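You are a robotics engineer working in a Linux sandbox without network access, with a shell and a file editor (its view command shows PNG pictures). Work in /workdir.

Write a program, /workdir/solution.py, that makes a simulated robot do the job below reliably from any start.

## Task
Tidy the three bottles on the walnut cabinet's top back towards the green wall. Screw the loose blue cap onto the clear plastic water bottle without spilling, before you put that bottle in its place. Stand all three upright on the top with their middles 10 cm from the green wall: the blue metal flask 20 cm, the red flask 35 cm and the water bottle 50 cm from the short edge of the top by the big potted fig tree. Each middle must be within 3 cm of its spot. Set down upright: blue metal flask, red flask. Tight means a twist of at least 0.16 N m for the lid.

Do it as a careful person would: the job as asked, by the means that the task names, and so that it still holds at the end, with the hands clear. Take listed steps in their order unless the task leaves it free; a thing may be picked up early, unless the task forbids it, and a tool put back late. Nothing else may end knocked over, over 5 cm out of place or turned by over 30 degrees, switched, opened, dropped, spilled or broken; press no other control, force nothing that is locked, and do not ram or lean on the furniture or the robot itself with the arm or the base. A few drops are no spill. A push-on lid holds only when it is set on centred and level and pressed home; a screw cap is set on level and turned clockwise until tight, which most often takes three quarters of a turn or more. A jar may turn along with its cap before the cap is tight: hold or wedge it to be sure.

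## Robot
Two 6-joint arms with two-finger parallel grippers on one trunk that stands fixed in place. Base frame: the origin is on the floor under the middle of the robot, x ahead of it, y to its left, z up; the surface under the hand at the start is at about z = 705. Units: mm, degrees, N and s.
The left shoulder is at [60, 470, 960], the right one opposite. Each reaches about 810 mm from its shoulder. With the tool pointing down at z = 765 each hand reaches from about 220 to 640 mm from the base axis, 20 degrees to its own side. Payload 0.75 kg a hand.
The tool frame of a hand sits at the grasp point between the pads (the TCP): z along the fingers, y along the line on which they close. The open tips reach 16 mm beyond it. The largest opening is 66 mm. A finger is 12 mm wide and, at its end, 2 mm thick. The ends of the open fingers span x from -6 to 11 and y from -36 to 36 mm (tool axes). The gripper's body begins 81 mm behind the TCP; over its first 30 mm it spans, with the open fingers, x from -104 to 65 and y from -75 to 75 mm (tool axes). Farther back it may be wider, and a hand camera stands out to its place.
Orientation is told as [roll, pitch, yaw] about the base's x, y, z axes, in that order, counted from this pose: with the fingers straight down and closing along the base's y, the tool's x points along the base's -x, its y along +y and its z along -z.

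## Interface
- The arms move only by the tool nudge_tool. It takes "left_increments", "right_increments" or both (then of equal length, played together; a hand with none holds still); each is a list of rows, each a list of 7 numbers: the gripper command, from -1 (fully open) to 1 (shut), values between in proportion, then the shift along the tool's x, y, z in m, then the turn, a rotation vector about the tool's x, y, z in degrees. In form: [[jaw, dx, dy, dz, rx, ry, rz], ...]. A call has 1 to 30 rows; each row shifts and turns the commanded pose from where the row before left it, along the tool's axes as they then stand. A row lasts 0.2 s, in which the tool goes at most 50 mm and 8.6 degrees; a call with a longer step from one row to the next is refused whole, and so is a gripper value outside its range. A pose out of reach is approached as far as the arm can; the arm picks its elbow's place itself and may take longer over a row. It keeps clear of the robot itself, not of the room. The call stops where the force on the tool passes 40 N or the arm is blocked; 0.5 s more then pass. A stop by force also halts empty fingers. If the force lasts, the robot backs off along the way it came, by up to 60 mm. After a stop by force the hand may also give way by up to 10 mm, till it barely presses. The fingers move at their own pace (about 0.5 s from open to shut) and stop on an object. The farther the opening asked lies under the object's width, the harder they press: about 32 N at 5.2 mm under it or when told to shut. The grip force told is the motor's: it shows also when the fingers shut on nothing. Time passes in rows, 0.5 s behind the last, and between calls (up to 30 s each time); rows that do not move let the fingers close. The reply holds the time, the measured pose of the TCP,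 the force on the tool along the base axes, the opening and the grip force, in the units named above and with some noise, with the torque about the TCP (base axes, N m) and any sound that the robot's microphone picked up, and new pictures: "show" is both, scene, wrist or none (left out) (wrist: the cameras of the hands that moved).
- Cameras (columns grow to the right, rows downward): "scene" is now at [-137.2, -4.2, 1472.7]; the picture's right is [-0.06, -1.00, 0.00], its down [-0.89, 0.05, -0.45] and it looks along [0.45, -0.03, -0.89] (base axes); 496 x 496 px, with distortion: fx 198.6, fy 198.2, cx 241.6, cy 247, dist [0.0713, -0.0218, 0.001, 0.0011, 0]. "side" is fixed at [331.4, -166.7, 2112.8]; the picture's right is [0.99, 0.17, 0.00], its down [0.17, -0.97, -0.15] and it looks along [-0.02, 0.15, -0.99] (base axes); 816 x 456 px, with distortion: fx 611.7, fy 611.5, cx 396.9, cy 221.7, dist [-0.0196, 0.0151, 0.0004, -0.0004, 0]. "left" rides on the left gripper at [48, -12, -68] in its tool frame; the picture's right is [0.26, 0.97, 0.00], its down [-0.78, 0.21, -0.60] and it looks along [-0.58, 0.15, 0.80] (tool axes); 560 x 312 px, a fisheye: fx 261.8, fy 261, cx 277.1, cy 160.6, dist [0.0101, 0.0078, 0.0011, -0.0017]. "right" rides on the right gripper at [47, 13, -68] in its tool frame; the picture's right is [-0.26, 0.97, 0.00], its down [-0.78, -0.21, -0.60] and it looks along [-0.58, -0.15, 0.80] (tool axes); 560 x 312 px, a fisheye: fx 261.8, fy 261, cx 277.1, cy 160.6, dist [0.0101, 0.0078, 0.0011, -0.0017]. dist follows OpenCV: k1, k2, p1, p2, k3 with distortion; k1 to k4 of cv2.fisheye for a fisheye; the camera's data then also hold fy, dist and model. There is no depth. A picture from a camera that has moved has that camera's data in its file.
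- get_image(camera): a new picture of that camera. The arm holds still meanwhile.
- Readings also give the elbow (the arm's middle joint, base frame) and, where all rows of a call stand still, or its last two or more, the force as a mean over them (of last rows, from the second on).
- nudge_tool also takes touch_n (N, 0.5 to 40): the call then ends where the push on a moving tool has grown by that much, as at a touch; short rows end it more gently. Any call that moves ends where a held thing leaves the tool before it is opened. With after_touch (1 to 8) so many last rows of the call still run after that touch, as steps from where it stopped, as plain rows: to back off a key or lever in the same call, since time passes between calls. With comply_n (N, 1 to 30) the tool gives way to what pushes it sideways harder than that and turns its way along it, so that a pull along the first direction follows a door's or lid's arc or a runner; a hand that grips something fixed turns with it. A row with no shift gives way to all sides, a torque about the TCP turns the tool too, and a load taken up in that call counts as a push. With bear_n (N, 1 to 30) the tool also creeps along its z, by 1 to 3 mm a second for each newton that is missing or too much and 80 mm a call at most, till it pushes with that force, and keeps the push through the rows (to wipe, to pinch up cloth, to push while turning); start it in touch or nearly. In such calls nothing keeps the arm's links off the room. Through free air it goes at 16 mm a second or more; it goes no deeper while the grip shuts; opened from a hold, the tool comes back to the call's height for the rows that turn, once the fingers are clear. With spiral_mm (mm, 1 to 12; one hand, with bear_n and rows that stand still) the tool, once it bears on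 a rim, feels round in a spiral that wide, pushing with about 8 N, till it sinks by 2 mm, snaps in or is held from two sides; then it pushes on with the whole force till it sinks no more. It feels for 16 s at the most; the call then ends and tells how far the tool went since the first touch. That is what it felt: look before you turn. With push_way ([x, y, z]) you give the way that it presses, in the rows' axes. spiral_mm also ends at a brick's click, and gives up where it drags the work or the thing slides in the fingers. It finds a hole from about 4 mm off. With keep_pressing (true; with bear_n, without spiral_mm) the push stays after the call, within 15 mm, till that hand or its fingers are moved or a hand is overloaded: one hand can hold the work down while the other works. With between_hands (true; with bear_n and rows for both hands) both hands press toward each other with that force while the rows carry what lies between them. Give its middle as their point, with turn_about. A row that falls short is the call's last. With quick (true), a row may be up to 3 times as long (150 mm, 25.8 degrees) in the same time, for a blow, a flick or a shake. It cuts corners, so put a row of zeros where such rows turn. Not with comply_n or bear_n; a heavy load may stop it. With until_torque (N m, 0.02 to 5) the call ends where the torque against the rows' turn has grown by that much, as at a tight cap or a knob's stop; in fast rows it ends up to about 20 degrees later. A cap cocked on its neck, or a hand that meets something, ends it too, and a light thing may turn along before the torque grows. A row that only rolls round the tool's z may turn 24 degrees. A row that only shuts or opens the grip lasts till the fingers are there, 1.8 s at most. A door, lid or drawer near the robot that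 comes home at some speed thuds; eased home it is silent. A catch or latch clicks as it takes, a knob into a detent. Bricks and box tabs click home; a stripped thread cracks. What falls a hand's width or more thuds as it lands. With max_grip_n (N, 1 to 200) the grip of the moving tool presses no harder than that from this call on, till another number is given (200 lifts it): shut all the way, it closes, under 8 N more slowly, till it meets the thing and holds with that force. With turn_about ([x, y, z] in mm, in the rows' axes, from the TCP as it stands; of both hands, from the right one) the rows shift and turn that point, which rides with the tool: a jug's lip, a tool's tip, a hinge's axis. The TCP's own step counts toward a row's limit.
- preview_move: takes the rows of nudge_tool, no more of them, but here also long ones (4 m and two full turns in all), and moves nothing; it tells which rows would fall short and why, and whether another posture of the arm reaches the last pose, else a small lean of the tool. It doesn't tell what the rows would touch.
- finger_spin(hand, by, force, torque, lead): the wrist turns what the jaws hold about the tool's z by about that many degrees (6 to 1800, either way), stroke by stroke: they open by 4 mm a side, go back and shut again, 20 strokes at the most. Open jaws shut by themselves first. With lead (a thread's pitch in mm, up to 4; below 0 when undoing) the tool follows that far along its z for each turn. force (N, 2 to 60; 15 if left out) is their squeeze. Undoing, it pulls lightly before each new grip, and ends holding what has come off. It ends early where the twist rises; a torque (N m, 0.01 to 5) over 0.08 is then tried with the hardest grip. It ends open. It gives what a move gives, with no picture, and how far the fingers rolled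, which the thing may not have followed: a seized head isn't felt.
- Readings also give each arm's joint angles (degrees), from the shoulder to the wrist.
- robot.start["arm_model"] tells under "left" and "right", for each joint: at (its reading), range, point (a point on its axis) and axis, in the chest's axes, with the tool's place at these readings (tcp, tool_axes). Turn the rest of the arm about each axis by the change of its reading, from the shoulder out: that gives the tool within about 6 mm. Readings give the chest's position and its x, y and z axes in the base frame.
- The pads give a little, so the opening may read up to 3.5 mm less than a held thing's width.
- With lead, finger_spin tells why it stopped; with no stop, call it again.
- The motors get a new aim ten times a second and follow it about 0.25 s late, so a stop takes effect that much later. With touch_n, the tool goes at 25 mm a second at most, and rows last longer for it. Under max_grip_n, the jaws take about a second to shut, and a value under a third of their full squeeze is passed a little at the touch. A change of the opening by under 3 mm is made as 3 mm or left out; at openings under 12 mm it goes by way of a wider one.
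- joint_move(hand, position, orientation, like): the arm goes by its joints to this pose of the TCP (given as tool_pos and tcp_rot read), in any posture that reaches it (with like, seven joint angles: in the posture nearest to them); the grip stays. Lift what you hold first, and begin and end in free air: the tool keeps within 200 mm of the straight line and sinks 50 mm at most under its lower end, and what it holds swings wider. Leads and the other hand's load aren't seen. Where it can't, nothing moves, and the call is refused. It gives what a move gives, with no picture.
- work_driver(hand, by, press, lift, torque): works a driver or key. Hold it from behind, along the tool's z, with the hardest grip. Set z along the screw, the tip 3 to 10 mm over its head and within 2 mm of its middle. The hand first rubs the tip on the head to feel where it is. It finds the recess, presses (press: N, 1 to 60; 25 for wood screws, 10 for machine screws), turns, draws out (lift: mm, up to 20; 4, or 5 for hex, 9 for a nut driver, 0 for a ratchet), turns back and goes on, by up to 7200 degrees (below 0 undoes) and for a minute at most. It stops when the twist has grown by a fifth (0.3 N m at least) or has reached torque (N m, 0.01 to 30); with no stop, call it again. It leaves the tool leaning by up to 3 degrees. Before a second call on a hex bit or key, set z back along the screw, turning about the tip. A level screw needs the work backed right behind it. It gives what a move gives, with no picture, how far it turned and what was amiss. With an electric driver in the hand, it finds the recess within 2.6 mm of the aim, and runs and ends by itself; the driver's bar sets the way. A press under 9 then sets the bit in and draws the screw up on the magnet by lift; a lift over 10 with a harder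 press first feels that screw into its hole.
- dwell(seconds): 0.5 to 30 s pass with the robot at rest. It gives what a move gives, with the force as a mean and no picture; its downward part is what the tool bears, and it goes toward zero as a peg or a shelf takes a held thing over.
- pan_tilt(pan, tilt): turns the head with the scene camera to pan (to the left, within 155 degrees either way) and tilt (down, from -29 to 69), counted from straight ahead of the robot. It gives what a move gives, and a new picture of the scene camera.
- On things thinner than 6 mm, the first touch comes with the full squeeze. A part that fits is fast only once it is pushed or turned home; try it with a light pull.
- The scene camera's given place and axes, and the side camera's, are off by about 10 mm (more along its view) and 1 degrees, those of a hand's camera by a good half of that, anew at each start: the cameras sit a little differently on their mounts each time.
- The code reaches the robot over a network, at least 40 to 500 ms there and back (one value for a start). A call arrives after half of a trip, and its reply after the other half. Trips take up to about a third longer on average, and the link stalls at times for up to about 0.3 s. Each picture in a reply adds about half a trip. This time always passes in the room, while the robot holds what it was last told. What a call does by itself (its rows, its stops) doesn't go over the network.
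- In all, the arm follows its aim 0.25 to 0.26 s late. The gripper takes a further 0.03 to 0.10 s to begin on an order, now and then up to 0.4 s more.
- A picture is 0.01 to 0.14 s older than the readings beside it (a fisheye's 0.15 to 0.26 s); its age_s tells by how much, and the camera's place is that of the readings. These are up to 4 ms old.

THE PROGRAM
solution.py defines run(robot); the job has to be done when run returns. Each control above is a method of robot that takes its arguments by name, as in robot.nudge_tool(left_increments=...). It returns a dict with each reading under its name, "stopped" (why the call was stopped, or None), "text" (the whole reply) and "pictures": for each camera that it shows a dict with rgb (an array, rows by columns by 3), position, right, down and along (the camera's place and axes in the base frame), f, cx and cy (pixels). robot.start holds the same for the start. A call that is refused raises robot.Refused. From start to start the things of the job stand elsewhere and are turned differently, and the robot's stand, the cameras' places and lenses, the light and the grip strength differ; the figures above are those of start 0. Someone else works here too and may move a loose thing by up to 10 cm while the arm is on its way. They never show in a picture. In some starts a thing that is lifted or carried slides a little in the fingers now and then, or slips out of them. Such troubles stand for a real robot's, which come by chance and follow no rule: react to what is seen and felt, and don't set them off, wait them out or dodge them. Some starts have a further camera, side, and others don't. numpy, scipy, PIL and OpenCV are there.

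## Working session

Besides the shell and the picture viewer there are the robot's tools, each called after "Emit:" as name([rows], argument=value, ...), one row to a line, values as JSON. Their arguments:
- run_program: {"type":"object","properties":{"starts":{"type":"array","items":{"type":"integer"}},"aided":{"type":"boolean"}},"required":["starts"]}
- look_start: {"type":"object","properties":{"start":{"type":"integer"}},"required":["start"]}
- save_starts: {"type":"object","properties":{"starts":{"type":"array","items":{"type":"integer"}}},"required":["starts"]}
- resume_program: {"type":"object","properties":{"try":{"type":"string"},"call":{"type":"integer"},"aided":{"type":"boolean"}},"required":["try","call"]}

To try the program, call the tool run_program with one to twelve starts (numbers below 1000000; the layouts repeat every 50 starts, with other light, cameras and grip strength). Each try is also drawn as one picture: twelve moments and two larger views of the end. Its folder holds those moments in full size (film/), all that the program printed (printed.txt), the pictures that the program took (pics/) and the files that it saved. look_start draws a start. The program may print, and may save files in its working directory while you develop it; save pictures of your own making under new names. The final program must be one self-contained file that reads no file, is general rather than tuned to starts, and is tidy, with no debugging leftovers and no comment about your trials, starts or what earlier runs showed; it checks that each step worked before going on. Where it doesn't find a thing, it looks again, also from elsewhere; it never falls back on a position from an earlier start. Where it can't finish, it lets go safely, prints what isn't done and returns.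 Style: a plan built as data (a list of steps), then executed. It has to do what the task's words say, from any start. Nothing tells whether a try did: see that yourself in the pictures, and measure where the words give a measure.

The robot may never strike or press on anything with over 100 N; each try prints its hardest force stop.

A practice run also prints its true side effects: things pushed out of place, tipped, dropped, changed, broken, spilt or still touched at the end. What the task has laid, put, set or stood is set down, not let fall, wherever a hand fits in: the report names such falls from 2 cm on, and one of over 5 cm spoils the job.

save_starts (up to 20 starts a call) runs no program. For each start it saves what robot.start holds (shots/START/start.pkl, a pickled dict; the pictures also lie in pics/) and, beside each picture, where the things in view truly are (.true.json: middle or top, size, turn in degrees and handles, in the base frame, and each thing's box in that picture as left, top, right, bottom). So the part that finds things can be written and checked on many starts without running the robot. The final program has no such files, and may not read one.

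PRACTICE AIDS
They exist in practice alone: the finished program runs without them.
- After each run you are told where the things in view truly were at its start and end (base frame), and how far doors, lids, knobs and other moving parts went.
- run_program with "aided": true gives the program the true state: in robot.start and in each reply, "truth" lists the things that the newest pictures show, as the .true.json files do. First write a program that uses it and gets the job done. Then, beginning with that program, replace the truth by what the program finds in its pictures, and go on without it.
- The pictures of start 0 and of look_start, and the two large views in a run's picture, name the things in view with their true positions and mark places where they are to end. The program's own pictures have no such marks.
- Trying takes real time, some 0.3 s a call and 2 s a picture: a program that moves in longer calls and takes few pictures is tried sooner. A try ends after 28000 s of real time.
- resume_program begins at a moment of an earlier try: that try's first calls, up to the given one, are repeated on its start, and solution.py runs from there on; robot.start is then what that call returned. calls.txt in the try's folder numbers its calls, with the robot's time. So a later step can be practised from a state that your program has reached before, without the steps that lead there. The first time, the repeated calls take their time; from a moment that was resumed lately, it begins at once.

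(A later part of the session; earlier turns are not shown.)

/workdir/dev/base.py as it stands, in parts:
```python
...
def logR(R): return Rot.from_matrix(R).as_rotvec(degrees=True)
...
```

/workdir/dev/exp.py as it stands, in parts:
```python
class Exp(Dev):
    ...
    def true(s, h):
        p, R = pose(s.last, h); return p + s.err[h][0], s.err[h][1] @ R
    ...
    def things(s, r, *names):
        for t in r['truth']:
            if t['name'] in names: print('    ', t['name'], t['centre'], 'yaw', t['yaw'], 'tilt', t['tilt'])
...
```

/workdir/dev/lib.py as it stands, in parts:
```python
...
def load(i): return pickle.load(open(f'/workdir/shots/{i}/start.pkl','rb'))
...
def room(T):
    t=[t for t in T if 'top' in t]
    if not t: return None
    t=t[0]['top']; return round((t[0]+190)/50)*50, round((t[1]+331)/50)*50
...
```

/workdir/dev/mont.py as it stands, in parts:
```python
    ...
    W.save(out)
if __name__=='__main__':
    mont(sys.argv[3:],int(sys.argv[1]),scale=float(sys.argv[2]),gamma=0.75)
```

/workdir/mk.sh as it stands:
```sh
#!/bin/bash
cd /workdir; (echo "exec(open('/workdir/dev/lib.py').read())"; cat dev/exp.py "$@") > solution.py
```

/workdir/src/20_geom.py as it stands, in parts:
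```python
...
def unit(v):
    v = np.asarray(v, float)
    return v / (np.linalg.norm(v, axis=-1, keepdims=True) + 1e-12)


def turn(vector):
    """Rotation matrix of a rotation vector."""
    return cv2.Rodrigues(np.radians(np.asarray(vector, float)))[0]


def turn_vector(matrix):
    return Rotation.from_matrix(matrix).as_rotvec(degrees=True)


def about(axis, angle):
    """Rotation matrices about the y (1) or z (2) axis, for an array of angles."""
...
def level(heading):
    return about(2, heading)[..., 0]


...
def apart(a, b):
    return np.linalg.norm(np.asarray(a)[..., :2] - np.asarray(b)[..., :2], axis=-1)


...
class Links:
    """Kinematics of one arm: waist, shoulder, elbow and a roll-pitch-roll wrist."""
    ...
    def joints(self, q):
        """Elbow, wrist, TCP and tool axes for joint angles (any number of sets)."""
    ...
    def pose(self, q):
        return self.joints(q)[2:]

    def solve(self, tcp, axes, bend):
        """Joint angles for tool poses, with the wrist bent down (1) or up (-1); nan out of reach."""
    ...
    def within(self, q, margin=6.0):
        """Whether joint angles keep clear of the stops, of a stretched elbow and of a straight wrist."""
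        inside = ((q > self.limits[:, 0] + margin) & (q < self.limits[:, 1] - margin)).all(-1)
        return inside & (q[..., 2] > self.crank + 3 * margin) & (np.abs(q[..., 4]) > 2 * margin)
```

```bash
cd /workdir/src; cat > 30_space.py <<'E'
# ---------------------------------------------------------------- free space

def block(x, y, z, counts):
    grid = np.meshgrid(*(np.linspace(*span, n) for span, n in zip((x, y, z), counts)))
    return np.stack(grid, -1).reshape(-1, 3)


HAND_BODY = np.vstack([block((-32, 30), (-75, 75), (-125, -81), (3, 7, 2)),
                       block((45, 65), (-28, 28), (-110, -55), (2, 3, 3)),
                       block((-104, -50), (-25, 25), (-135, -81), (3, 3, 2))])


def finger_hull(opening):
    sections = [(16, -2, 9, 3), (-5, -9, 13, 12), (-28, -17, 18, 20), (-55, -26, 24, 31)]
    return np.array([(x, side * (opening / 2 + y), z) for z, back, front, thick in sections
                     for x in (back, front) for y in (0, thick) for side in (-1, 1)])


def arm_hull(links, q, opening):
    """Balls (middles and radii) that stand for the hand and the forearm."""
    elbow, wrist, tcp, axes = links.joints(q)
    hand = np.vstack([HAND_BODY, finger_hull(opening)])
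    spine = [wrist + share * (tcp - wrist) for share in (0.0, 0.15, 0.3)]
    spine += [wrist + share * (elbow - wrist) for share in np.linspace(0.125, 1, 8)]
    middles = np.concatenate([tcp[..., None, :] + hand @ np.swapaxes(axes, -1, -2), np.stack(spine, -2)], -2)
    return middles, np.r_[np.zeros(len(hand)), np.full(3, 42.0), np.full(8, 36.0)]


@dataclass
class Room:
    """The corner where the wall meets the top's short edge, and where the things stand."""
    corner: np.ndarray
    yaw: float = 0.0
    things: dict = field(default_factory=dict)

    def place(self, from_wall, from_edge):
        return (self.corner - from_wall * level(self.yaw) - from_edge * level(self.yaw + 90))[:2]

    def from_wall(self, points):
        return (self.corner[:2] - np.asarray(points)[..., :2]) @ level(self.yaw)[:2]

    def from_edge(self, points):
        return (self.corner[:2] - np.asarray(points)[..., :2]) @ level(self.yaw + 90)[:2]

    def goal(self, name):
        return self.place(FROM_WALL, FROM_EDGE[name])

    def having(self, name, xy):
        return replace(self, things={**self.things, name: np.asarray(xy, float)})

    def clearance(self, middles, radii, but=()):
        """Least gap between sets of balls and the wall, the robot's plate and the things."""
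        x, z = middles[..., 0], middles[..., 2]
        gaps = [self.from_wall(middles), np.hypot(np.maximum(x - PLATE_FRONT, 0), np.maximum(z - PLATE_TOP, 0))]
        for name, xy in self.things.items():
            if name not in but:
                out, over = apart(middles, xy) - RADIUS[name], z - TABLE_Z - HEIGHT[name]
                gaps.append(np.hypot(np.maximum(out, 0), np.maximum(over, 0)) + np.minimum(np.maximum(out, over), 0))
        return (np.min(gaps, 0) - radii).min(-1)

    def elbow_room(self, name, xy):
        """Least gap that a thing standing at xy has to the other things, the wall and the front edge."""
        gaps = [self.from_wall(xy), TABLE_DEPTH - self.from_wall(xy), np.asarray(xy)[..., 0] - PLATE_FRONT]
        gaps += [apart(xy, place) - RADIUS[other] for other, place in self.things.items() if other != name]
        return np.min(gaps, 0) - RADIUS[name]


E
cat > /workdir/dev/feas.py <<'E'
exec(open('/workdir/dev/lib.py').read())
for f in ('10_head','20_geom','30_space'): exec(open(f'/workdir/src/{f}.py').read())
LAY=pickle.load(open('/workdir/dev/layouts.pkl','rb')); LAY[31].update(wx=600,ey=400)
s=load(0); KL,KR=Links(s,'left'),Links(s,'right')
def mkroom(i):
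    l=LAY[i]; return Room(np.array([l['wx'],l['ey'],705.]),0,{n:np.array(l[k],float) for n,k in ((BLUE,'blue'),(RED,'red'),(BOTTLE,'bottle'),(CAP,'cap'))})
def holds(rm,pitch=5,z=865):
    G=block((250,520),(-330,100),(z,z),(19,29,1))
    ok=(rm.elbow_room(BOTTLE,G)>30)&(rm.from_wall(G)>135)&(apart(G,KR.shoulder)<550)&(apart(G,rm.things[CAP])>125)
    G=G[ok]; H=np.arange(-130,1,5.)
    P=np.repeat(G,len(H),0); A=np.tile(H,len(G)); R=aim(A,pitch)
    q=KL.solve(P,R,-1); k=KL.within(q); P,A,q=P[k],A[k],q[k]
    if not len(q): return P,A,q,np.zeros(0)
    c=rm.clearance(*arm_hull(KL,q,66),but=[BOTTLE]); return P,A,q,c
if __name__=='__main__':
  for i in range(40):
    rm=mkroom(i); out=[]
    for r in (rm,rm.having(BLUE,rm.goal(BLUE)).having(RED,rm.goal(RED))):
        P,A,q,c=holds(r)
        if len(c): j=c.argmax(); out.append('c %3d at %s az %4d n>20: %4d'%(c[j],P[j,:2].astype(int),A[j],(c>20).sum()))
        else: out.append('none')
    print(i,*out,sep=' | ')
E
python3 /workdir/dev/feas.py
```

```text
0 | c -14 at [ 460 -145] az  -65 n>20:    0 | c  80 at [ 445 -161] az  -45 n>20:  800
1 | c  49 at [ 445 -115] az  -80 n>20:  149 | c  68 at [ 460 -145] az  -40 n>20:  418
2 | c  60 at [ 460 -115] az  -25 n>20:  337 | c 102 at [ 430 -176] az  -65 n>20:  427
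3 | c  77 at [ 430 -176] az  -50 n>20:  249 | c 106 at [ 430 -176] az  -65 n>20:  472
4 | c  45 at [445 -99] az  -25 n>20:   32 | c  91 at [340 -38] az -100 n>20:  388
5 | c  44 at [ 445 -115] az  -25 n>20:   35 | c  68 at [ 460 -145] az  -40 n>20:  425
6 | c  56 at [ 430 -161] az  -40 n>20:   69 | c  74 at [ 400 -191] az  -60 n>20:  137
7 | c  43 at [ 430 -161] az  -40 n>20:   42 | c 105 at [ 430 -176] az  -60 n>20:  686
8 | c  55 at [ 460 -130] az  -65 n>20:  227 | c  74 at [ 400 -191] az  -60 n>20:  949
9 | c  35 at [325   7] az -130 n>20:   10 | c  61 at [310   7] az -100 n>20:   58
10 | c   2 at [ 445 -161] az  -75 n>20:    0 | c  91 at [ 430 -176] az  -55 n>20:  842
11 | c  35 at [ 430 -130] az  -25 n>20:   30 | c  99 at [ 445 -161] az  -55 n>20:  571
12 | c  42 at [ 430 -145] az  -35 n>20:   32 | c  92 at [ 415 -191] az  -60 n>20:  193
13 | c  20 at [ 430 -115] az  -20 n>20:    2 | c  97 at [ 460 -161] az  -50 n>20:  713
14 | c  35 at [ 415 -161] az  -35 n>20:   25 | c  92 at [ 415 -176] az  -60 n>20:  913
15 | c  37 at [ 460 -145] az  -75 n>20:   41 | c  65 at [340 -53] az  -85 n>20:  384
16 | c  43 at [385 -68] az -110 n>20:  267 | c  74 at [ 385 -191] az  -65 n>20:  475
17 | c  85 at [ 460 -145] az  -40 n>20:   34 | c  97 at [ 460 -161] az  -50 n>20:   92
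18 | c  66 at [ 460 -130] az  -30 n>20:   99 | c  65 at [340  -7] az  -85 n>20:  195
19 | c  20 at [ 415 -145] az  -30 n>20:    1 | c  91 at [340 -38] az -100 n>20:  886
20 | c  21 at [ 415 -115] az  -25 n>20:    3 | c  97 at [ 460 -161] az  -50 n>20:  673
21 | c  37 at [460 -99] az  -90 n>20:    4 | c  97 at [ 460 -161] az  -50 n>20:   92
22 | c  50 at [445 -84] az  -95 n>20:   59 | c  67 at [310  -7] az -105 n>20:  281
23 | c  45 at [ 415 -161] az  -40 n>20:  139 | c 101 at [ 430 -176] az  -65 n>20:  394
24 | c  55 at [ 415 -176] az  -45 n>20:  333 | c 100 at [ 430 -176] az  -65 n>20:  323
25 | c  19 at [ 490 -130] az  -65 n>20:    0 | c  91 at [ 430 -176] az  -55 n>20:  868
26 | c  27 at [ 430 -161] az  -40 n>20:    2 | c  68 at [325 -22] az  -95 n>20:  308
27 | c   5 at [ 295 -115] az  -55 n>20:    0 | c  68 at [325 -22] az  -95 n>20:  663
28 | c  50 at [ 460 -115] az  -65 n>20:  331 | c  74 at [ 400 -191] az  -60 n>20:  983
29 | c  22 at [445 -84] az -100 n>20:    1 | c  74 at [ 400 -191] az  -60 n>20:  993
30 | c   9 at [445 -84] az -100 n>20:    0 | c  74 at [ 400 -191] az  -60 n>20:  993
31 | c  66 at [ 415 -176] az  -50 n>20:  156 | c  81 at [ 415 -176] az  -60 n>20:  856
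32 | c  39 at [460 -99] az  -85 n>20:   90 | c  92 at [ 415 -191] az  -60 n>20:  854
33 | c  65 at [460 -99] az  -85 n>20:   11 | c  97 at [ 460 -161] az  -50 n>20:   92
34 | c  19 at [430 -99] az  -15 n>20:    0 | c  91 at [340 -38] az -100 n>20:  488
35 | c  51 at [ 430 -161] az  -40 n>20:   46 | c  91 at [340 -38] az -100 n>20:  813
36 | c  54 at [460 -99] az  -20 n>20:   79 | c  99 at [ 445 -161] az  -55 n>20:  555
37 | c  19 at [ 430 -161] az  -40 n>20:    0 | c  68 at [325 -22] az  -95 n>20:  509
38 | c  35 at [ 430 -130] az  -25 n>20:   39 | c  92 at [ 415 -191] az  -60 n>20:  201
39 | c  13 at [295  -7] az  -80 n>20:    0 | c  68 at [ 460 -145] az  -40 n>20:  418
```

```bash
cd /workdir; cat dev/e3.py | head -30; cat dev/e2.py | head -40; python3 - <<'E'
import pickle,numpy as np
P=pickle.load(open('/workdir/dev/poses.pkl','rb'))
for k,(rows,s) in P.items(): print(k,sum(r['good'] for r in rows),len(rows))
np.set_printoptions(precision=0,suppress=True,linewidth=200)
for r in P[4,'left'][0]: print(r['q'],r['pose'][0],r['good'])
E
```

```text
def run(robot):
    d = Dev(robot); g = np.random.default_rng(1)
    T = robot.start['truth']; top = [t for t in T if 'top' in t][0]['top']; wx, ey = top[0] + 190, top[1] + 331
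    def pic(h, tag): d.call('get_image', camera=h); d.log[-1][1]['tag'] = tag
    for h, sg in (('left', 1), ('right', -1)):
        arm = Arm(robot.start, h); o = 'right' if h == 'left' else 'left'
        d.move(o, [250, -sg * 380, 1120], aim(sg * 20, 80))
        for k in range(22):
            for _ in range(500):
                p = np.array([g.uniform(260, wx - 170), g.uniform(0, 300) if sg > 0 else g.uniform(-230, 50), g.uniform(990, 1060)])
                az = np.degrees(np.arctan2(p[1] - sg * 470, p[0] - 60))
                R = aim(az + g.uniform(-10, 10), g.uniform(55, 95), g.uniform(-20, 110) * (-1 if sg > 0 else 0.4))
                q, e = arm.ik(p, R, q6(d.last, h))
                if e < 1 and q[4] > 25: break
            d.move(h, p, R, step=40, hold=1); pic(h, 'pose')
        d.move(h, [wx - 250, sg * 150, 1100], aim(-sg * 30, 50))
        for j in (-1, -0.5, 0, 0.5, 0.9):
            d.move(h, *d.cmd[h], jaw=j, hold=3); pic(h, 'jaw')
        d.move(h, *d.cmd[h], jaw=-1, hold=3)
    d.save()
def run(robot):
    d = Dev(robot)
    h = 'right'
    def pic(h, tag):
        r = d.call('get_image', camera=h); d.show(h, tag + ' #%d' % (len(d.log) - 1))
    lid = np.array(thing(robot.start, 'lid')['centre']); b = np.array(thing(robot.start, 'water bottle')['centre'])
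    d.move('left', [300, 330, 1100], aim(-30, 90))
    R = aim(45, 90)
    d.move(h, [b[0], b[1], 1000], R); pic(h, 'above bottle')
    d.move(h, [b[0], b[1], 955], R); pic(h, 'above bottle')
    for j in (-0.5, 0, 0.5, 1):
        d.move(h, [b[0], b[1], 955], R, jaw=j, hold=3); pic(h, 'jaw %s' % j)
    d.move(h, [b[0], b[1], 1000], R, jaw=-1)
    R = aim(45, 40)
    d.move(h, [b[0] - 60, b[1] - 60, 1000], R)
    d.move(h, [b[0] - 60, b[1] - 60, 950], R); pic(h, 'side bottle')
    d.move(h, [b[0] - 50, b[1] - 50, 900], R); pic(h, 'side bottle')
    h = 'left'
    f = np.array([388, 123.])
    R = aim(-45, 40)
    d.move(h, [f[0] - 80, f[1] + 80, 1000], R); pic(h, 'side flask')
    d.move(h, [f[0] - 80, f[1] + 80, 900], R); pic(h, 'side flask')
    R = aim(-60, 55)
    d.move(h, [f[0] - 55, f[1] + 90, 830], R); pic(h, 'side flask')
    d.call('get_image', camera='side')
    d.save()
(1, 'left') 11 22
(1, 'right') 10 22
(4, 'left') 16 22
(4, 'right') 12 22
(6, 'left') 16 22
(6, 'right') 10 22
[ 33. -10. 116.  -5.  53.  49.] [374. 282. 995.] True
[42. 29. 53.  1. 92. 41.] [ 441.  123. 1032.] False
[ 41. -16. 122.   1.  45.  32.] [ 329.  233. 1004.] True
[ 57.   9.  83.   1.  72. 102.] [ 305.   82. 1047.] True
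[30.  6. 93.  4. 53. 99.] [ 469.  219. 1030.] True
[ 54.  29.  53.  -1.  87. 105.] [ 373.   38. 1038.] True
[ 56.  -2. 101.   1.  72.  81.] [ 270.  157. 1016.] True
[50. 21. 64.  0. 80. 78.] [ 388.   75. 1053.] True
[ 46. -22. 121.  -4.  55.  93.] [ 297.  245. 1035.] True
[ 61.  33.  42.  -0. 104.  49.] [ 304.   26. 1052.] True
[ 61.  42.  30.  -0. 106.  21.] [ 319.    2. 1038.] True
[ 52. -14. 113.  -8.  54.  59.] [ 307.  188. 1042.] True
[40. 29. 53.  2. 89. 89.] [ 457.  128. 1036.] True
[28. 13. 80.  1. 84.  2.] [ 444.  264. 1026.] False
[49. 38. 36.  2. 86. 14.] [ 440.   18. 1053.] False
[49. 23. 72.  5. 63. 22.] [ 409.   49. 1001.] False
[ 52.  -4. 105.  -1.  71.  41.] [ 285.  188. 1011.] True
[35. 14. 74.  1. 78.  2.] [ 449.  192. 1050.] False
[42. 28. 63.  5. 65. 68.] [ 479.   77. 1010.] True
[50. 39. 40.  0. 93. 38.] [ 416.   40. 1020.] True
[ 33.  -3. 100.   1.  67.  24.] [ 391.  250. 1032.] True
[61.  7. 94.  2. 57. 50.] [ 284.   63. 1013.] False
```

```bash
cd /workdir/src; cat > 40_cam.py <<'E'
# ---------------------------------------------------------------- pictures

def sample(image, pixels):
    """Image values at pixel positions; nan outside the picture."""
    flat = np.asarray(pixels, np.float32).reshape(-1, 2)
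    planes = image.reshape(*image.shape[:2], -1)
    values = [ndimage.map_coordinates(planes[..., k], flat.T[::-1], order=1, cval=np.nan)
              for k in range(planes.shape[2])]
    return np.stack(values, -1).reshape(np.shape(pixels)[:-1] + image.shape[2:])


class View:
    """A picture with its lens and with the place (eye, axes) from which it was taken."""

    def __init__(self, picture):
        self.eye = np.array(picture["position"], float)
        axes = np.column_stack([picture["right"], picture["down"], picture["along"]])
        self.axes = Rotation.from_matrix(axes).as_matrix()
        self.focal = np.array([picture["f"], picture.get("fy", picture["f"])], float)
        self.centre = np.array([picture["cx"], picture["cy"]], float)
        self.dist = np.array(picture.get("dist", np.zeros(5)), float)
        self.fisheye = picture.get("model") == "fisheye"
        self.image = cv2.GaussianBlur(np.asarray(picture["rgb"], np.float32), (0, 0), 0.7)
        self.free = np.ones(self.image.shape[:2], bool)
        soft = cv2.GaussianBlur(self.image, (0, 0), 0.7) + 4
        self.light = soft.mean(-1)
        green, blue = np.log(soft[..., 1] / soft[..., 0]), np.log(soft[..., 2] / soft[..., 1])
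        self.green, self.blue = green, blue
        self.wall = (green > 0.7) & (blue < 0.1) & (blue > -0.4) & (self.light > 22)
        self.wood = (green < 0.2) & (green > -0.5) & (blue < -0.11) & (self.light > 15) & (self.light < 130)
        self.floor = (np.abs(green) < 0.25) & (blue > -0.08) & (self.light > 85)

    def placed(self, eye, axes):
        other = object.__new__(View)
        other.__dict__.update(self.__dict__, eye=eye, axes=axes)
        return other

    def nudged(self, change):
        return self.placed(self.eye + change[:3], turn(change[3:6]) @ self.axes)

    def pixels(self, v):
        """Pixels of directions given in the camera's own axes."""
        k = self.dist
        if self.fisheye:
            r = np.hypot(v[..., 0], v[..., 1]) + 1e-9
            t = np.minimum(np.arctan2(r, v[..., 2]), 1.5)
            bent = t * np.polyval([k[3], k[2], k[1], k[0], 1], t * t)
            return v[..., :2] * (bent / r)[..., None] * self.focal + self.centre
        x, y = np.moveaxis(np.clip(v[..., :2] / np.maximum(v[..., 2:], 1e-6), -1.5, 1.5), -1, 0)
        r2 = x * x + y * y
        gain = np.polyval([k[4], k[1], k[0], 1], r2)
        bent = [x * gain + 2 * k[2] * x * y + k[3] * (r2 + 2 * x * x),
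                y * gain + 2 * k[3] * x * y + k[2] * (r2 + 2 * y * y)]
        return np.stack(bent, -1) * self.focal + self.centre

    def project(self, points):
        return self.pixels((np.asarray(points, float) - self.eye) @ self.axes)

    def directions(self, pixels):
        """Unit directions of pixels, in the camera's own axes."""
        m = (np.asarray(pixels, float) - self.centre) / self.focal
        if self.fisheye:
            t = bent = np.linalg.norm(m, axis=-1, keepdims=True) + 1e-9
            for _ in range(8):
                t = bent / np.polyval([*self.dist[3::-1], 1], t * t)
            return np.concatenate([m * np.sin(t) / bent, np.cos(t)], -1)
        v = np.concatenate([m, np.ones(m.shape[:-1] + (1,))], -1)
        for _ in range(12):
            v[..., :2] += m - (self.pixels(v) - self.centre) / self.focal
        return unit(v)

    def on_plane(self, pixels, z):
        rays = self.directions(pixels) @ self.axes.T
        return self.eye + rays * ((z - self.eye[2]) / rays[..., 2:])

    def shows(self, pixels):
        """Whether pixels lie in the picture and are not covered by the robot."""
        return sample(self.free.astype(np.float32), pixels) > 0.99

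    def cover(self, points, margin):
        """Mark the convex hull of some points as covered by the robot."""
        local = (points - self.eye) @ self.axes
        local = local[local[:, 2] > 0.1 * np.linalg.norm(local, axis=1)]
        if len(local) > 2:
            hull = cv2.convexHull(np.round(self.pixels(local)).astype(np.int32))
            mask = cv2.fillConvexPoly(np.zeros(self.free.shape, np.uint8), hull, 1)
            self.free = self.free & (cv2.polylines(mask, [hull], True, 1, 2 * margin) == 0)

    def snap(self, pixels, normals, reach):
        """The strongest colour step along each normal, and its strength."""
        steps = np.arange(-reach - 1, reach + 1.01, 0.5)
        across = pixels[:, None] + steps[:, None] * normals[:, None]
        along = (normals[:, ::-1] * [1, -1])[:, None]
        profile = sample(self.image, np.stack([across + k * along for k in (-1, 0, 1)])).mean(0)
        slope = np.linalg.norm(profile[:, 2:] - profile[:, :-2], axis=-1)
        outside = np.isnan(slope).any(1)
        slope = np.nan_to_num(slope)
        best = np.clip(slope.argmax(1), 1, slope.shape[1] - 2)
        before, peak, after = (slope[np.arange(len(pixels)), best + k] for k in (-1, 0, 1))
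        shift = steps[best + 1] + np.clip((before - after) / np.minimum(before - 2 * peak + after, -1e-6), -2, 2) / 4
        return pixels + shift[:, None] * normals, np.where(outside | (np.abs(shift) > reach), 0, peak)

    def border(self, one, other):
        """Exact pixels on the border between two masks."""
        ramp = cv2.GaussianBlur(other.astype(np.float32) - one, (0, 0), 2.0)
        near = [cv2.blur(mask.astype(np.float32), (13, 13)) > 0.22 for mask in (one, other)]
        side = ramp > 0
        crossing = (side[:-1, :-1] != side[1:, :-1]) | (side[:-1, :-1] != side[:-1, 1:])
        rows, columns = np.nonzero(crossing & (near[0] & near[1] & self.free)[:-1, :-1])
        down, right = np.gradient(ramp)
        normals = unit(np.stack([right[rows, columns], down[rows, columns]], -1))
        pixels, strength = self.snap(np.stack([columns, rows], -1) + 0.5, normals, 3)
        return pixels[strength > 3]


E
cat > 45_lines.py <<'E'
# ---------------------------------------------------------------- the room's edges and the fingers in pictures

# Three straight edges of a finger in the tool's axes, from its inner face outwards.
FINGER_EDGES = np.array([[[7.5, 0.25, 16.33], [-1.46, 0.02, 15.72]],
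                         [[-1.46, 0.02, 15.72], [-23.44, 6.01, -47.95]],
                         [[8.77, 1.27, 15.05], [17.76, 19.3, -27.95]]])


def room_borders(view):
    """Directions to the wall's foot, the top's short edge and the wall's upright end."""
    pairs = (view.wood, view.wall), (view.wood, view.floor), (view.wall, ~view.wall)
    return [view.directions(view.border(*pair)) for pair in pairs]


def room_planes(eye, room):
    """Normals of the planes through the eye and each of the room's three edges."""
    edges = np.array([level(room.yaw + 90), level(room.yaw), UP])
    return unit(np.cross((room.corner - eye)[..., None, :], edges))


def straight_part(directions, normal, tolerance):
    """Both ends of the best straight run of directions that lies close to a plane, or None."""
    directions = directions[np.abs(directions @ normal) < np.radians(tolerance)]
    if len(directions) < 30:
        return None
    first, second = np.random.default_rng(0).choice(directions, (2, 300))
    normals = unit(np.cross(first, second))
    normals = normals[np.abs(normals @ normal) > np.cos(np.radians(1.5 * tolerance))]
    support = np.abs(normals @ directions.T) < 0.003
    if not len(normals) or support.sum(1).max() < 30:
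        return None
    run = directions[support[support.sum(1).argmax()]]
    middle, along, _ = np.linalg.svd(run, full_matrices=False)[2]
    middle *= np.sign(middle @ run[0])
    return unit([middle + end * along for end in np.percentile(run @ along / (run @ middle), [8, 92])])


def rough_room(view):
    """The room's corner from one picture, trusting the camera's given place."""
    foot, edge = (view.on_plane(view.border(view.wood, other), TABLE_Z) for other in (view.wall, view.floor))
    foot = foot[(foot[:, 0] > 350) & (foot[:, 0] < 900) & (np.abs(foot[:, 1]) < 500)]
    if len(foot) < 20:
        return None
    wall = np.median(foot[:, 0])
    edge = edge[(edge[:, 0] < wall + 20) & (edge[:, 0] > wall - 300) & (edge[:, 1] > 0) & (edge[:, 1] < 700)]
    return Room(np.array([wall, np.median(edge[:, 1]), TABLE_Z])) if len(edge) >= 10 else None


def fit_mount(view, opening):
    """Fit a hand camera's place in the tool's axes to the fingers' outlines against the wall.

    Gives the corrected view and its covariance, or None if the fingers do not show well.
    """
    if view.wall.mean() < 0.2:
        return None
    wall = view.wall & (view.light > 0.55 * np.median(view.light[view.wall]))
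    pixels = view.border(wall, ~wall)
    edges = np.concatenate([FINGER_EDGES * [1, side, 1] + [0, side * opening / 2, 0] for side in (-1, 1)])
    marks = np.concatenate([np.linspace(a, a + unit(b - a) * min(35, np.linalg.norm(b - a)), 10) for a, b in edges])
    blank = np.ones(wall.shape, np.uint8)
    columns, rows = np.clip(np.round(pixels).astype(int), 0, np.array(wall.shape[::-1]) - 1).T
    blank[rows, columns] = 0
    distance = np.minimum(cv2.distanceTransform(blank, cv2.DIST_L2, 3), 12)
    shifts = block(*[(-18, 18)] * 3, [25] * 3)
    cost = np.nan_to_num(sample(distance, view.project(marks - shifts[:, None])), nan=12).mean(1)
    change = np.r_[shifts[cost.argmin()], 0, 0, 0]
    directions, focal = view.directions(pixels), view.focal[0]
    for tolerance in (6, 3, 1.5):
        guess = view.nudged(change)
        owned = []
        for a, b in unit(edges - guess.eye) @ guess.axes:
            normal = unit(np.cross(a, b))
            along = np.arctan2(directions @ np.cross(normal, a), directions @ a)
            on_edge = (along > 0.012) & (along < np.arccos(a @ b) - 0.012)
            owned.append(directions[on_edge & (np.abs(directions @ normal) * focal < tolerance)])

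        def residuals(x):
            moved = view.nudged(x)
            normals = unit(np.cross(*np.swapaxes(edges - moved.eye, 0, 1))) @ moved.axes
            return np.concatenate([x[:3] / 8, x[3:] / 0.3] + [own @ n * focal / 2 for own, n in zip(owned, normals)])

        change, errors, covariance = fit(residuals, change, 6, 0.3)
    if min(len(owned[k]) for k in (1, 2, 4, 5)) < 40 or np.median(np.abs(errors)) > 0.25:
        return None
    return view.nudged(change), covariance


E
cat > /workdir/dev/new.py <<'E'
exec(open('/workdir/dev/lib.py').read())
for f in sorted(glob.glob('/workdir/src/[1-4]*.py')): exec(compile(open(f).read(),f,'exec'))
def tool_view(r,h,pic=None):
    v=View(pic or r['pictures'][h]); p,R=pose(r,h); return v.placed(R.T@(v.eye-p),R.T@v.axes)
E
cat > /tmp/a.py <<'E'
exec(open('/workdir/dev/new.py').read())
np.set_printoptions(precision=2)
M={}
for st in (1,4,6):
    L=pickle.load(open(f'/workdir/runs/005_start{st}/log.pkl','rb'))
    for h in ('left','right'):
        for i,(n,k,r) in enumerate(L):
            if n=='get_image' and k['camera']==h and k['tag']=='jaw':
                rd=L[i-1][2]; v=tool_view(rd,h,r['pictures'][h]); t=time.time(); o=fit_mount(v,rd[h+'_opening'])
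                if o is None: print(st,h,None); continue
                print(st,h,rd[h+'_opening'],o[0].eye-v.eye,logR(o[0].axes@v.axes.T),np.sqrt(np.diag(o[1])),'%.2f'%(time.time()-t))
                M.setdefault((st,h),(o[0].eye,o[0].axes,o[1]))
pickle.dump(M,open('/workdir/dev/mounts.pkl','wb'))
LAY=pickle.load(open('/workdir/dev/layouts.pkl','rb'))
for i in range(40):
    r=rough_room(View(load(i)['pictures']['scene'])); print(i, r and (r.corner[:2]-[LAY[i]['wx'] or 0,LAY[i]['ey'] or 0]).round(),end='; ')
E
python3 /tmp/a.py
```

```text
1 left 65.9 [-1.86  4.34  1.74] [-0.16 -0.41 -0.32] [0.14 0.25 0.22 0.14 0.14 0.1 ] 0.23
1 left 49.9 [-1.59  4.69  1.66] [-0.14 -0.3  -0.28] [0.14 0.24 0.23 0.13 0.14 0.12] 0.14
1 left 33.0 [-1.57  4.65  1.37] [-0.14 -0.2  -0.34] [0.16 0.27 0.29 0.13 0.15 0.15] 0.12
1 left 17.0 [-1.79  4.92  1.52] [-0.05 -0.02 -0.35] [0.26 0.34 0.55 0.14 0.16 0.23] 0.12
1 left 3.8 [-1.74  5.5   0.53] [ 0.28 -0.05 -0.01] [1.38 0.49 3.24 0.14 0.16 0.28] 0.13
1 right 65.9 [5.16 8.39 0.75] [-0.2   0.11  0.71] [0.19 0.31 0.27 0.14 0.16 0.14] 0.12
1 right 49.9 [5.34 8.46 0.58] [-0.36  0.23  0.73] [0.21 0.32 0.3  0.14 0.17 0.18] 0.12
1 right 33.0 [5.28 8.27 0.11] [-0.45  0.37  0.59] [0.27 0.37 0.36 0.14 0.19 0.24] 0.11
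1 right None
1 right None
4 left 66.0 [  4.02  -2.72 -12.04] [ 0.05 -0.12 -0.72] [0.2  0.32 0.31 0.15 0.17 0.13] 0.14
4 left 49.9 [  3.98  -2.6  -11.91] [ 0.09 -0.04 -0.71] [0.21 0.32 0.34 0.14 0.17 0.15] 0.11
4 left 33.0 [  4.18  -2.42 -12.15] [ 0.11  0.08 -0.62] [0.25 0.38 0.49 0.16 0.19 0.21] 0.11
4 left 16.1 [  3.96  -1.96 -11.83] [ 0.21  0.09 -0.24] [0.4  0.43 0.84 0.15 0.21 0.27] 0.11
4 left None
4 right 66.0 [  3.28   1.53 -13.11] [0.19 0.11 0.15] [0.22 0.32 0.31 0.14 0.18 0.14] 0.11
4 right 49.9 [  2.97   1.56 -13.05] [0.21 0.28 0.2 ] [0.21 0.31 0.33 0.14 0.18 0.15] 0.12
4 right 33.0 [  3.1    1.46 -13.48] [0.1  0.35 0.24] [0.25 0.34 0.42 0.14 0.19 0.19] 0.11
4 right 16.1 [  3.16   0.97 -13.87] [0.06 0.32 0.15] [0.38 0.41 0.77 0.14 0.21 0.26] 0.11
4 right None
6 left 66.0 [ -2.27  -4.32 -10.98] [-0.06  0.11 -0.54] [0.18 0.26 0.29 0.14 0.16 0.1 ] 0.12
6 left 49.9 [ -2.43  -4.06 -10.7 ] [ 0.01  0.21 -0.61] [0.19 0.26 0.32 0.14 0.16 0.12] 0.11
6 left 32.9 [ -2.77  -4.23 -10.54] [-0.02  0.28 -0.62] [0.22 0.3  0.44 0.15 0.17 0.17] 0.11
6 left None
6 left None
6 right 66.0 [-1.42  5.9  -2.14] [-0.52 -0.25  0.09] [0.19 0.25 0.26 0.13 0.17 0.12] 0.10
6 right 49.9 [-1.51  5.75 -1.95] [-0.61 -0.21  0.12] [0.17 0.24 0.27 0.12 0.15 0.13] 0.10
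6 right 32.9 [-1.92  5.8  -1.64] [-0.64 -0.11  0.27] [0.19 0.27 0.34 0.13 0.16 0.17] 0.10
6 right 17.0 [-2.48  5.88 -1.36] [-0.66  0.11  0.45] [0.29 0.34 0.56 0.14 0.17 0.25] 0.10
6 right None
0 [14. -2.]; 1 [-25.  -5.]; 2 [ 9. -4.]; 3 [-11.  13.]; 4 [2. 7.]; 5 [-33.  15.]; 6 [  28. -324.]; 7 [  4. -11.]; 8 [-13.   9.]; 9 [9. 4.]; 10 [-4. 16.]; 11 [ -5. -13.]; 12 [5. 4.]; 13 [ 7. 17.]; 14 [35.  8.]; 15 [-19.  -5.]; 16 [ 9. 23.]; 17 [-16. -25.]; 18 [-16.   3.]; 19 [-8. -6.]; 20 [ 9. 24.]; 21 [ 9. 16.]; 22 [-21.   8.]; 23 [25. 41.]; 24 [30. 28.]; 25 [36. -1.]; 26 [-1. 40.]; 27 [11. -9.]; 28 [33. 82.]; 29 [12.  6.]; 30 [ 10. -22.]; 31 [581. 407.]; 32 [17. 32.]; 33 [  4. -10.]; 34 [ 4. 18.]; 35 [-10.  -5.]; 36 [-9. -4.]; 37 [  7. -16.]; 38 [-8.  8.]; 39 [ 3. 22.]; 
```

```bash
cd /workdir; cat > /tmp/a.py <<'E'
exec(open('/workdir/dev/new.py').read())
np.set_printoptions(precision=2)
P=pickle.load(open('/workdir/dev/poses.pkl','rb')); M=pickle.load(open('/workdir/dev/mounts.pkl','rb'))
def levers(K,q):
    elbow,wrist,tcp,axes=K.joints(q); q=np.asarray(q)
    waist=about(2,K.sense*q[...,0]); side=waist[...,1]; fore=unit(wrist-elbow)
    pitch=(waist@about(1,q[...,1]+q[...,2])@about(2,K.sense*q[...,3]))[...,1]
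    hand=wrist+.45*(tcp-wrist); g=-UP
    tq=lambda ax,o,ms: sum(m*np.sum(np.cross(c-o,g)*ax,-1) for m,c in ms)/1000
    H=[(1.,hand)]; F=H+[(1.1,(elbow+wrist)/2)]; U=F+[(.9,K.shoulder+.7*(elbow-K.shoulder))]
    z=0*q[...,0]
    return np.stack([z,tq(side,K.shoulder,U),tq(side,elbow,F),tq(fore*K.sense,wrist,H),tq(pitch,wrist,H),z],-1)
keys=list(P)
D=[]
for k in keys:
    rows,s=P[k]; K=Links(s,k[1]); rows=[r for r in rows if r['good']]
    q=np.array([K.solve(*r['pose'],1) for r in rows]); D.append((K,q,np.array([r['true'][0] for r in rows]),np.array([r['true'][1] for r in rows]),M[k],levers(K,q)))
for mode in ('none','sag','sag+tool','sag+mount'):
    def res(x,raw=False):
        o=[];pr=[x[:4]/(10 if 'sag' in mode else 1e-3),x[4:10]/(5 if 'tool' in mode else 1e-3)]
        for i,(K,q,p,R,m,lv) in enumerate(D):
            y=x[10+12*i:22+12*i]; tp,tR=K.pose(q+y[:6]+lv*np.r_[0,x[:4],0])
            pr+= [y[:6]/3,y[6:]/([3,3,3,1,1,1] if 'mount' in mode else [.3,.3,.3,.15,.15,.15])]
            e=tp+tR@(m[0]+x[4:7]+y[6:9]); A=tR@turn(x[7:10]+y[9:])@m[1]
            o.append(np.c_[e-p,turn_vector(A@R.transpose(0,2,1))])
        o=np.vstack(o)
        if raw: return o
        return np.concatenate(pr+[(o/[1,1,1,.2,.2,.2]).ravel()])
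    x,e,cov=fit(res,np.zeros(82),82,2.)
    o=res(x,True); print(mode,'rms',np.sqrt((o**2).mean(0)),'mad',np.median(np.abs(o),0),'glob',x[:10],np.sqrt(np.diag(cov))[:10]); 
    if mode!='none': print(x[10:].reshape(6,12))
print(D[0][5][:3])
E
python3 /tmp/a.py
```

```text
none rms [ 4.95  3.37 11.38  1.21  1.33  1.22] mad [0.64 0.81 0.75 0.07 0.08 0.09] glob [-0. -0.  0. -0. -0. -0.  0.  0.  0.  0.] [0. 0. 0. 0. 0. 0. 0. 0. 0. 0.]
sag rms [ 4.94  3.37 11.37  1.21  1.33  1.22] mad [0.67 0.83 0.73 0.07 0.08 0.09] glob [-0.03 -1.05  0.68  0.22 -0.   -0.    0.    0.    0.    0.  ] [0.07 1.47 5.76 2.35 0.   0.   0.   0.   0.   0.  ]
[[-0.   -1.07  1.91  1.98 -2.6  -3.38  0.05  0.04 -0.04  0.04 -0.07 -0.  ]
 [-0.45 -1.27  1.95  3.1  -2.26  4.19  0.15 -0.06  0.    0.07 -0.06  0.04]
 [ 1.05  0.5   0.19 -2.67 -0.04 -0.23 -0.06 -0.25  0.01 -0.12 -0.05  0.06]
 [ 0.82  0.89 -0.47 -2.24  0.45 -2.01 -0.07 -0.09  0.15  0.14  0.13  0.01]
 [-0.63 -0.11  0.5   1.55  0.13 -2.05 -0.16 -0.    0.01 -0.06  0.12  0.02]
 [ 2.08  0.52  0.38 -4.79 -1.63  3.43 -0.02 -0.06  0.03 -0.05 -0.01  0.02]]
sag+tool rms [ 4.9   3.36 11.35  1.21  1.33  1.22] mad [0.58 0.77 0.78 0.07 0.08 0.09] glob [ 0.07 -0.82  0.96  1.74 -0.11  0.55  1.21  0.01  0.03  1.39] [0.09 1.48 5.8  2.56 0.3  0.7  0.72 0.08 0.09 0.75]
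[[ 0.01 -1.33  1.86  1.96 -2.5  -1.98  0.08  0.08 -0.05  0.03 -0.09 -0.02]
 [-0.38 -1.39  1.7   3.09 -2.16  2.9   0.09 -0.01 -0.03  0.08 -0.06  0.02]
 [ 1.09  0.23  0.15 -2.69  0.07  1.15  0.04 -0.13 -0.01 -0.12 -0.07  0.02]
 [ 0.9   0.75 -0.71 -2.25  0.59 -3.3  -0.1  -0.03  0.13  0.13  0.12 -0.01]
 [-0.62 -0.35  0.42  1.54  0.23 -0.68 -0.01  0.1  -0.02 -0.07  0.1  -0.02]
 [ 2.15  0.37  0.16 -4.8  -1.53  2.11 -0.1  -0.02 -0.01 -0.05  0.    0.  ]]
sag+mount rms [ 4.85  3.35 11.37  1.21  1.33  1.22] mad [0.63 0.81 0.65 0.07 0.08 0.09] glob [ 0.07 -0.8  -0.35  1.44 -0.   -0.    0.    0.    0.    0.  ] [0.08 1.48 5.84 2.52 0.   0.   0.   0.   0.   0.  ]
[[-0.04 -0.92  1.65  2.04 -2.64 -3.15  0.5   0.71 -1.04  0.11 -0.14  0.28]
 [-0.34 -1.    1.51  3.16 -2.34  3.74  1.29 -0.82 -1.11  0.17 -0.09  0.55]
 [ 1.04  0.19  0.22 -2.64 -0.01 -0.18 -0.3  -1.09  1.03 -0.16 -0.06  0.14]
 [ 0.92  0.33 -0.74 -2.14  0.91 -1.83 -0.47 -0.95  4.66  0.28  0.28 -0.12]
 [-0.6  -0.3   0.41  1.52  0.13 -1.82 -0.49  0.08  0.66 -0.1   0.17  0.21]
 [ 2.22  0.29  0.32 -4.86 -1.52  3.21 -0.73 -0.65  1.09 -0.08 -0.05  0.39]]
[[ 0.    0.39  0.49 -0.    0.04  0.  ]
 [ 0.    0.76  0.49 -0.    0.02  0.  ]
 [ 0.    0.66  0.5  -0.    0.04  0.  ]]
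```

```bash
cd /workdir; ls runs/006_start4 runs/011_start4; cat runs/006_start4/printed.txt | cut -c1-220 | tail -32; python3 - <<'E'
import json
d=json.load(open('/workdir/shots/4/pics/000_side.true.json'))
print({k:v for k,v in d.items() if k!='things'})
for t in d['things']: print(t)
E
```

```text
runs/006_start4:
calls.txt
film
film.png
log.pkl
pics
printed.txt
solution.py
state4.pkl

runs/011_start4:
calls.txt
film
film.png
log.pkl
pics
printed.txt
solution.py
 #17 left true [417.1 232.3 950. ] lag [-2.  -1.   3.9] F [-3.4, 0.3, 2.6] M [0.31, 0.31, -0.06] open 66.0 0.1 q [ 32.1  -0.6 118.3   5.   30.6  -2.2]
locate left dp [ 7.3 -2.9 -6.2] dR [ 2.4 -1.5 -1.9] [52, 63, 158] (16, 20) sd [0.27, 0.12, 0.2, 0.03, 0.03, 0.03]
 #18 left true [424.6 232.8 945. ] lag [-2.  -1.   3.9] F [-4.7, 1.2, 3.2] M [0.26, 0.3, -0.06] open 66.0 0.1 q [ 32.1  -0.5 118.3   5.   30.5  -2.2]
 #19 left true [426.7 232.4 941.5] lag [ 0.1 -1.4  7.4] F [-0.2, -1.9, 8.1] M [0.27, 0.32, -0.07] open 66.0 0.0 q [ 32.    0.  118.7   5.3  29.2  -2.7]
 #20 left true [428.9 231.5 939.9] lag [ 2.3 -2.3 12.8] F [0.5, 0.1, 11.2] M [0.32, 0.3, 0.06] open 66.0 0.0 q [ 31.9   0.2 119.    5.4  27.8  -2.9]
     flask cap [411.0, 239.0, 906.0] yaw 113.0 tilt 0
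     flask cap [330.0, 115.0, 906.0] yaw 154.0 tilt 0
 #22 left true [427.9 231.9 928.5] lag [ 1.3 -1.9  8.4] F [0.5, -1.6, 7.2] M [0.24, 0.31, -0.01] open 66.0 0.1 q [ 31.9   1.4 119.8   5.8  26.5  -3.2]
 #23 left true [428.6 233.1 921. ] lag [ 2.  -0.7  7.9] F [1.9, 0.4, 8.1] M [0.17, 0.33, -0.05] open 66.0 0.0 q [ 31.9   2.1 120.5   5.4  25.   -3.1]
     flask cap [412.0, 239.0, 906.0] yaw 113.0 tilt 0
     flask cap [330.0, 115.0, 906.0] yaw 154.0 tilt 0
 #25 left true [428.9 232.2 913.7] lag [ 2.3 -1.6  7.6] F [1.2, 0.1, 7.6] M [0.26, 0.34, -0.07] open 66.0 0.1 q [ 32.    3.  121.1   5.3  23.5  -3. ]
 #26 left true [429.1 231.9 907.6] lag [ 2.5 -1.9  8.5] F [1.8, 0.5, 8.5] M [0.25, 0.34, -0.05] open 66.0 0.0 q [ 32.    3.8 121.5   5.7  22.3  -3.4]
     flask cap [411.0, 238.0, 906.0] yaw 113.0 tilt 0
     flask cap [330.0, 115.0, 906.0] yaw 154.0 tilt 0
 #28 left true [429.5 231.6 900.1] lag [ 2.9 -2.2  8. ] F [1.7, -0.1, 7.6] M [0.26, 0.33, -0.04] open 66.0 0.0 q [ 32.    4.8 122.    6.1  20.9  -3.9]
 #29 left true [429.2 231.5 893.6] lag [ 2.6 -2.3  8.5] F [1.0, -0.6, 8.0] M [0.25, 0.33, -0.09] open 66.0 0.0 q [ 32.    5.5 122.5   6.5  19.6  -4.2]
     flask cap [411.0, 238.0, 906.0] yaw 113.0 tilt 0
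     flask cap [330.0, 115.0, 906.0] yaw 154.0 tilt 0
shut #31 left true [429.2 232.  893.1] lag [ 2.6 -1.8  8. ] F [-1.6, 3.0, 3.9] M [-0.23, -0.15, 0.03] open 62.5 32.3 q [ 32.    5.6 122.5   6.3  19.6  -3.8]
     flask cap [410.0, 237.0, 906.0] yaw 113.0 tilt 1
     flask cap [330.0, 115.0, 906.0] yaw 154.0 tilt 0
lift #33 left true [423.6 235.4 920.3] lag [ -3.    1.6 -14.8] F [2.3, -1.0, -13.0] M [-0.27, -0.33, 0.06] open 62.5 31.7 q [ 32.    2.3 119.2   4.6  29.2  -2.1]
     vacuum flask [405.0, 243.0, 835.0] yaw 113.0 tilt 1
     vacuum flask [330.0, 115.0, 806.0] yaw 154.0 tilt 0
     flask cap [405.0, 241.0, 934.0] yaw 113.0 tilt 1
     flask cap [330.0, 115.0, 906.0] yaw 154.0 tilt 0
carry #35 left true [526.6 155.6 933.4] lag [ 0.   1.8 -1.7] F [-14.0, 11.9, -3.9] M [-0.28, -0.31, 0.05] open 62.5 31.2 q [33.6 22.5 87.7  2.2 38.5  1.7]
     vacuum flask [510.0, 161.0, 847.0] yaw 114.0 tilt 2
     vacuum flask [330.0, 115.0, 806.0] yaw 154.0 tilt 0
     flask cap [508.0, 162.0, 946.0] yaw 114.0 tilt 2
     flask cap [330.0, 115.0, 906.0] yaw 154.0 tilt 0
{'time_s': 0.0}
{'name': 'vacuum flask', 'centre': [412.0, 239.0, 806.0], 'size': [66.0, 66.0, 203.0], 'yaw': 113.0, 'tilt': 0, 'foot_top_z': [705.0, 908.0]}
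{'name': 'narrow walnut top', 'top': [460.0, 19.0, 705.0], 'size': [653.0, 364.0], 'yaw': -90.0}
{'name': 'vacuum flask', 'centre': [330.0, 115.0, 806.0], 'size': [66.0, 66.0, 203.0], 'yaw': 154.0, 'tilt': 0, 'foot_top_z': [705.0, 908.0], 'box': [318, 209, 349, 244]}
{'name': 'water bottle', 'centre': [331.0, -58.0, 811.0], 'size': [64.0, 64.0, 213.0], 'yaw': -112.0, 'tilt': 0, 'foot_top_z': [705.0, 918.0], 'box': [404, 210, 441, 248]}
{'name': 'flask cap', 'centre': [330.0, 115.0, 906.0], 'size': [66.0, 66.0, 41.0], 'yaw': 154.0, 'tilt': 0, 'foot_top_z': [885.0, 926.0], 'box': [300, 200, 340, 240]}
{'name': 'flask cap', 'centre': [412.0, 239.0, 906.0], 'size': [66.0, 66.0, 41.0], 'yaw': 113.0, 'tilt': 0, 'foot_top_z': [885.0, 926.0], 'box': [223, 142, 263, 183]}
{'name': 'lid', 'centre': [350.0, -191.0, 711.0], 'size': [32.0, 32.0, 13.0], 'yaw': -90.0, 'tilt': 0, 'foot_top_z': [705.0, 718.0], 'box': [486, 228, 495, 233]}
```

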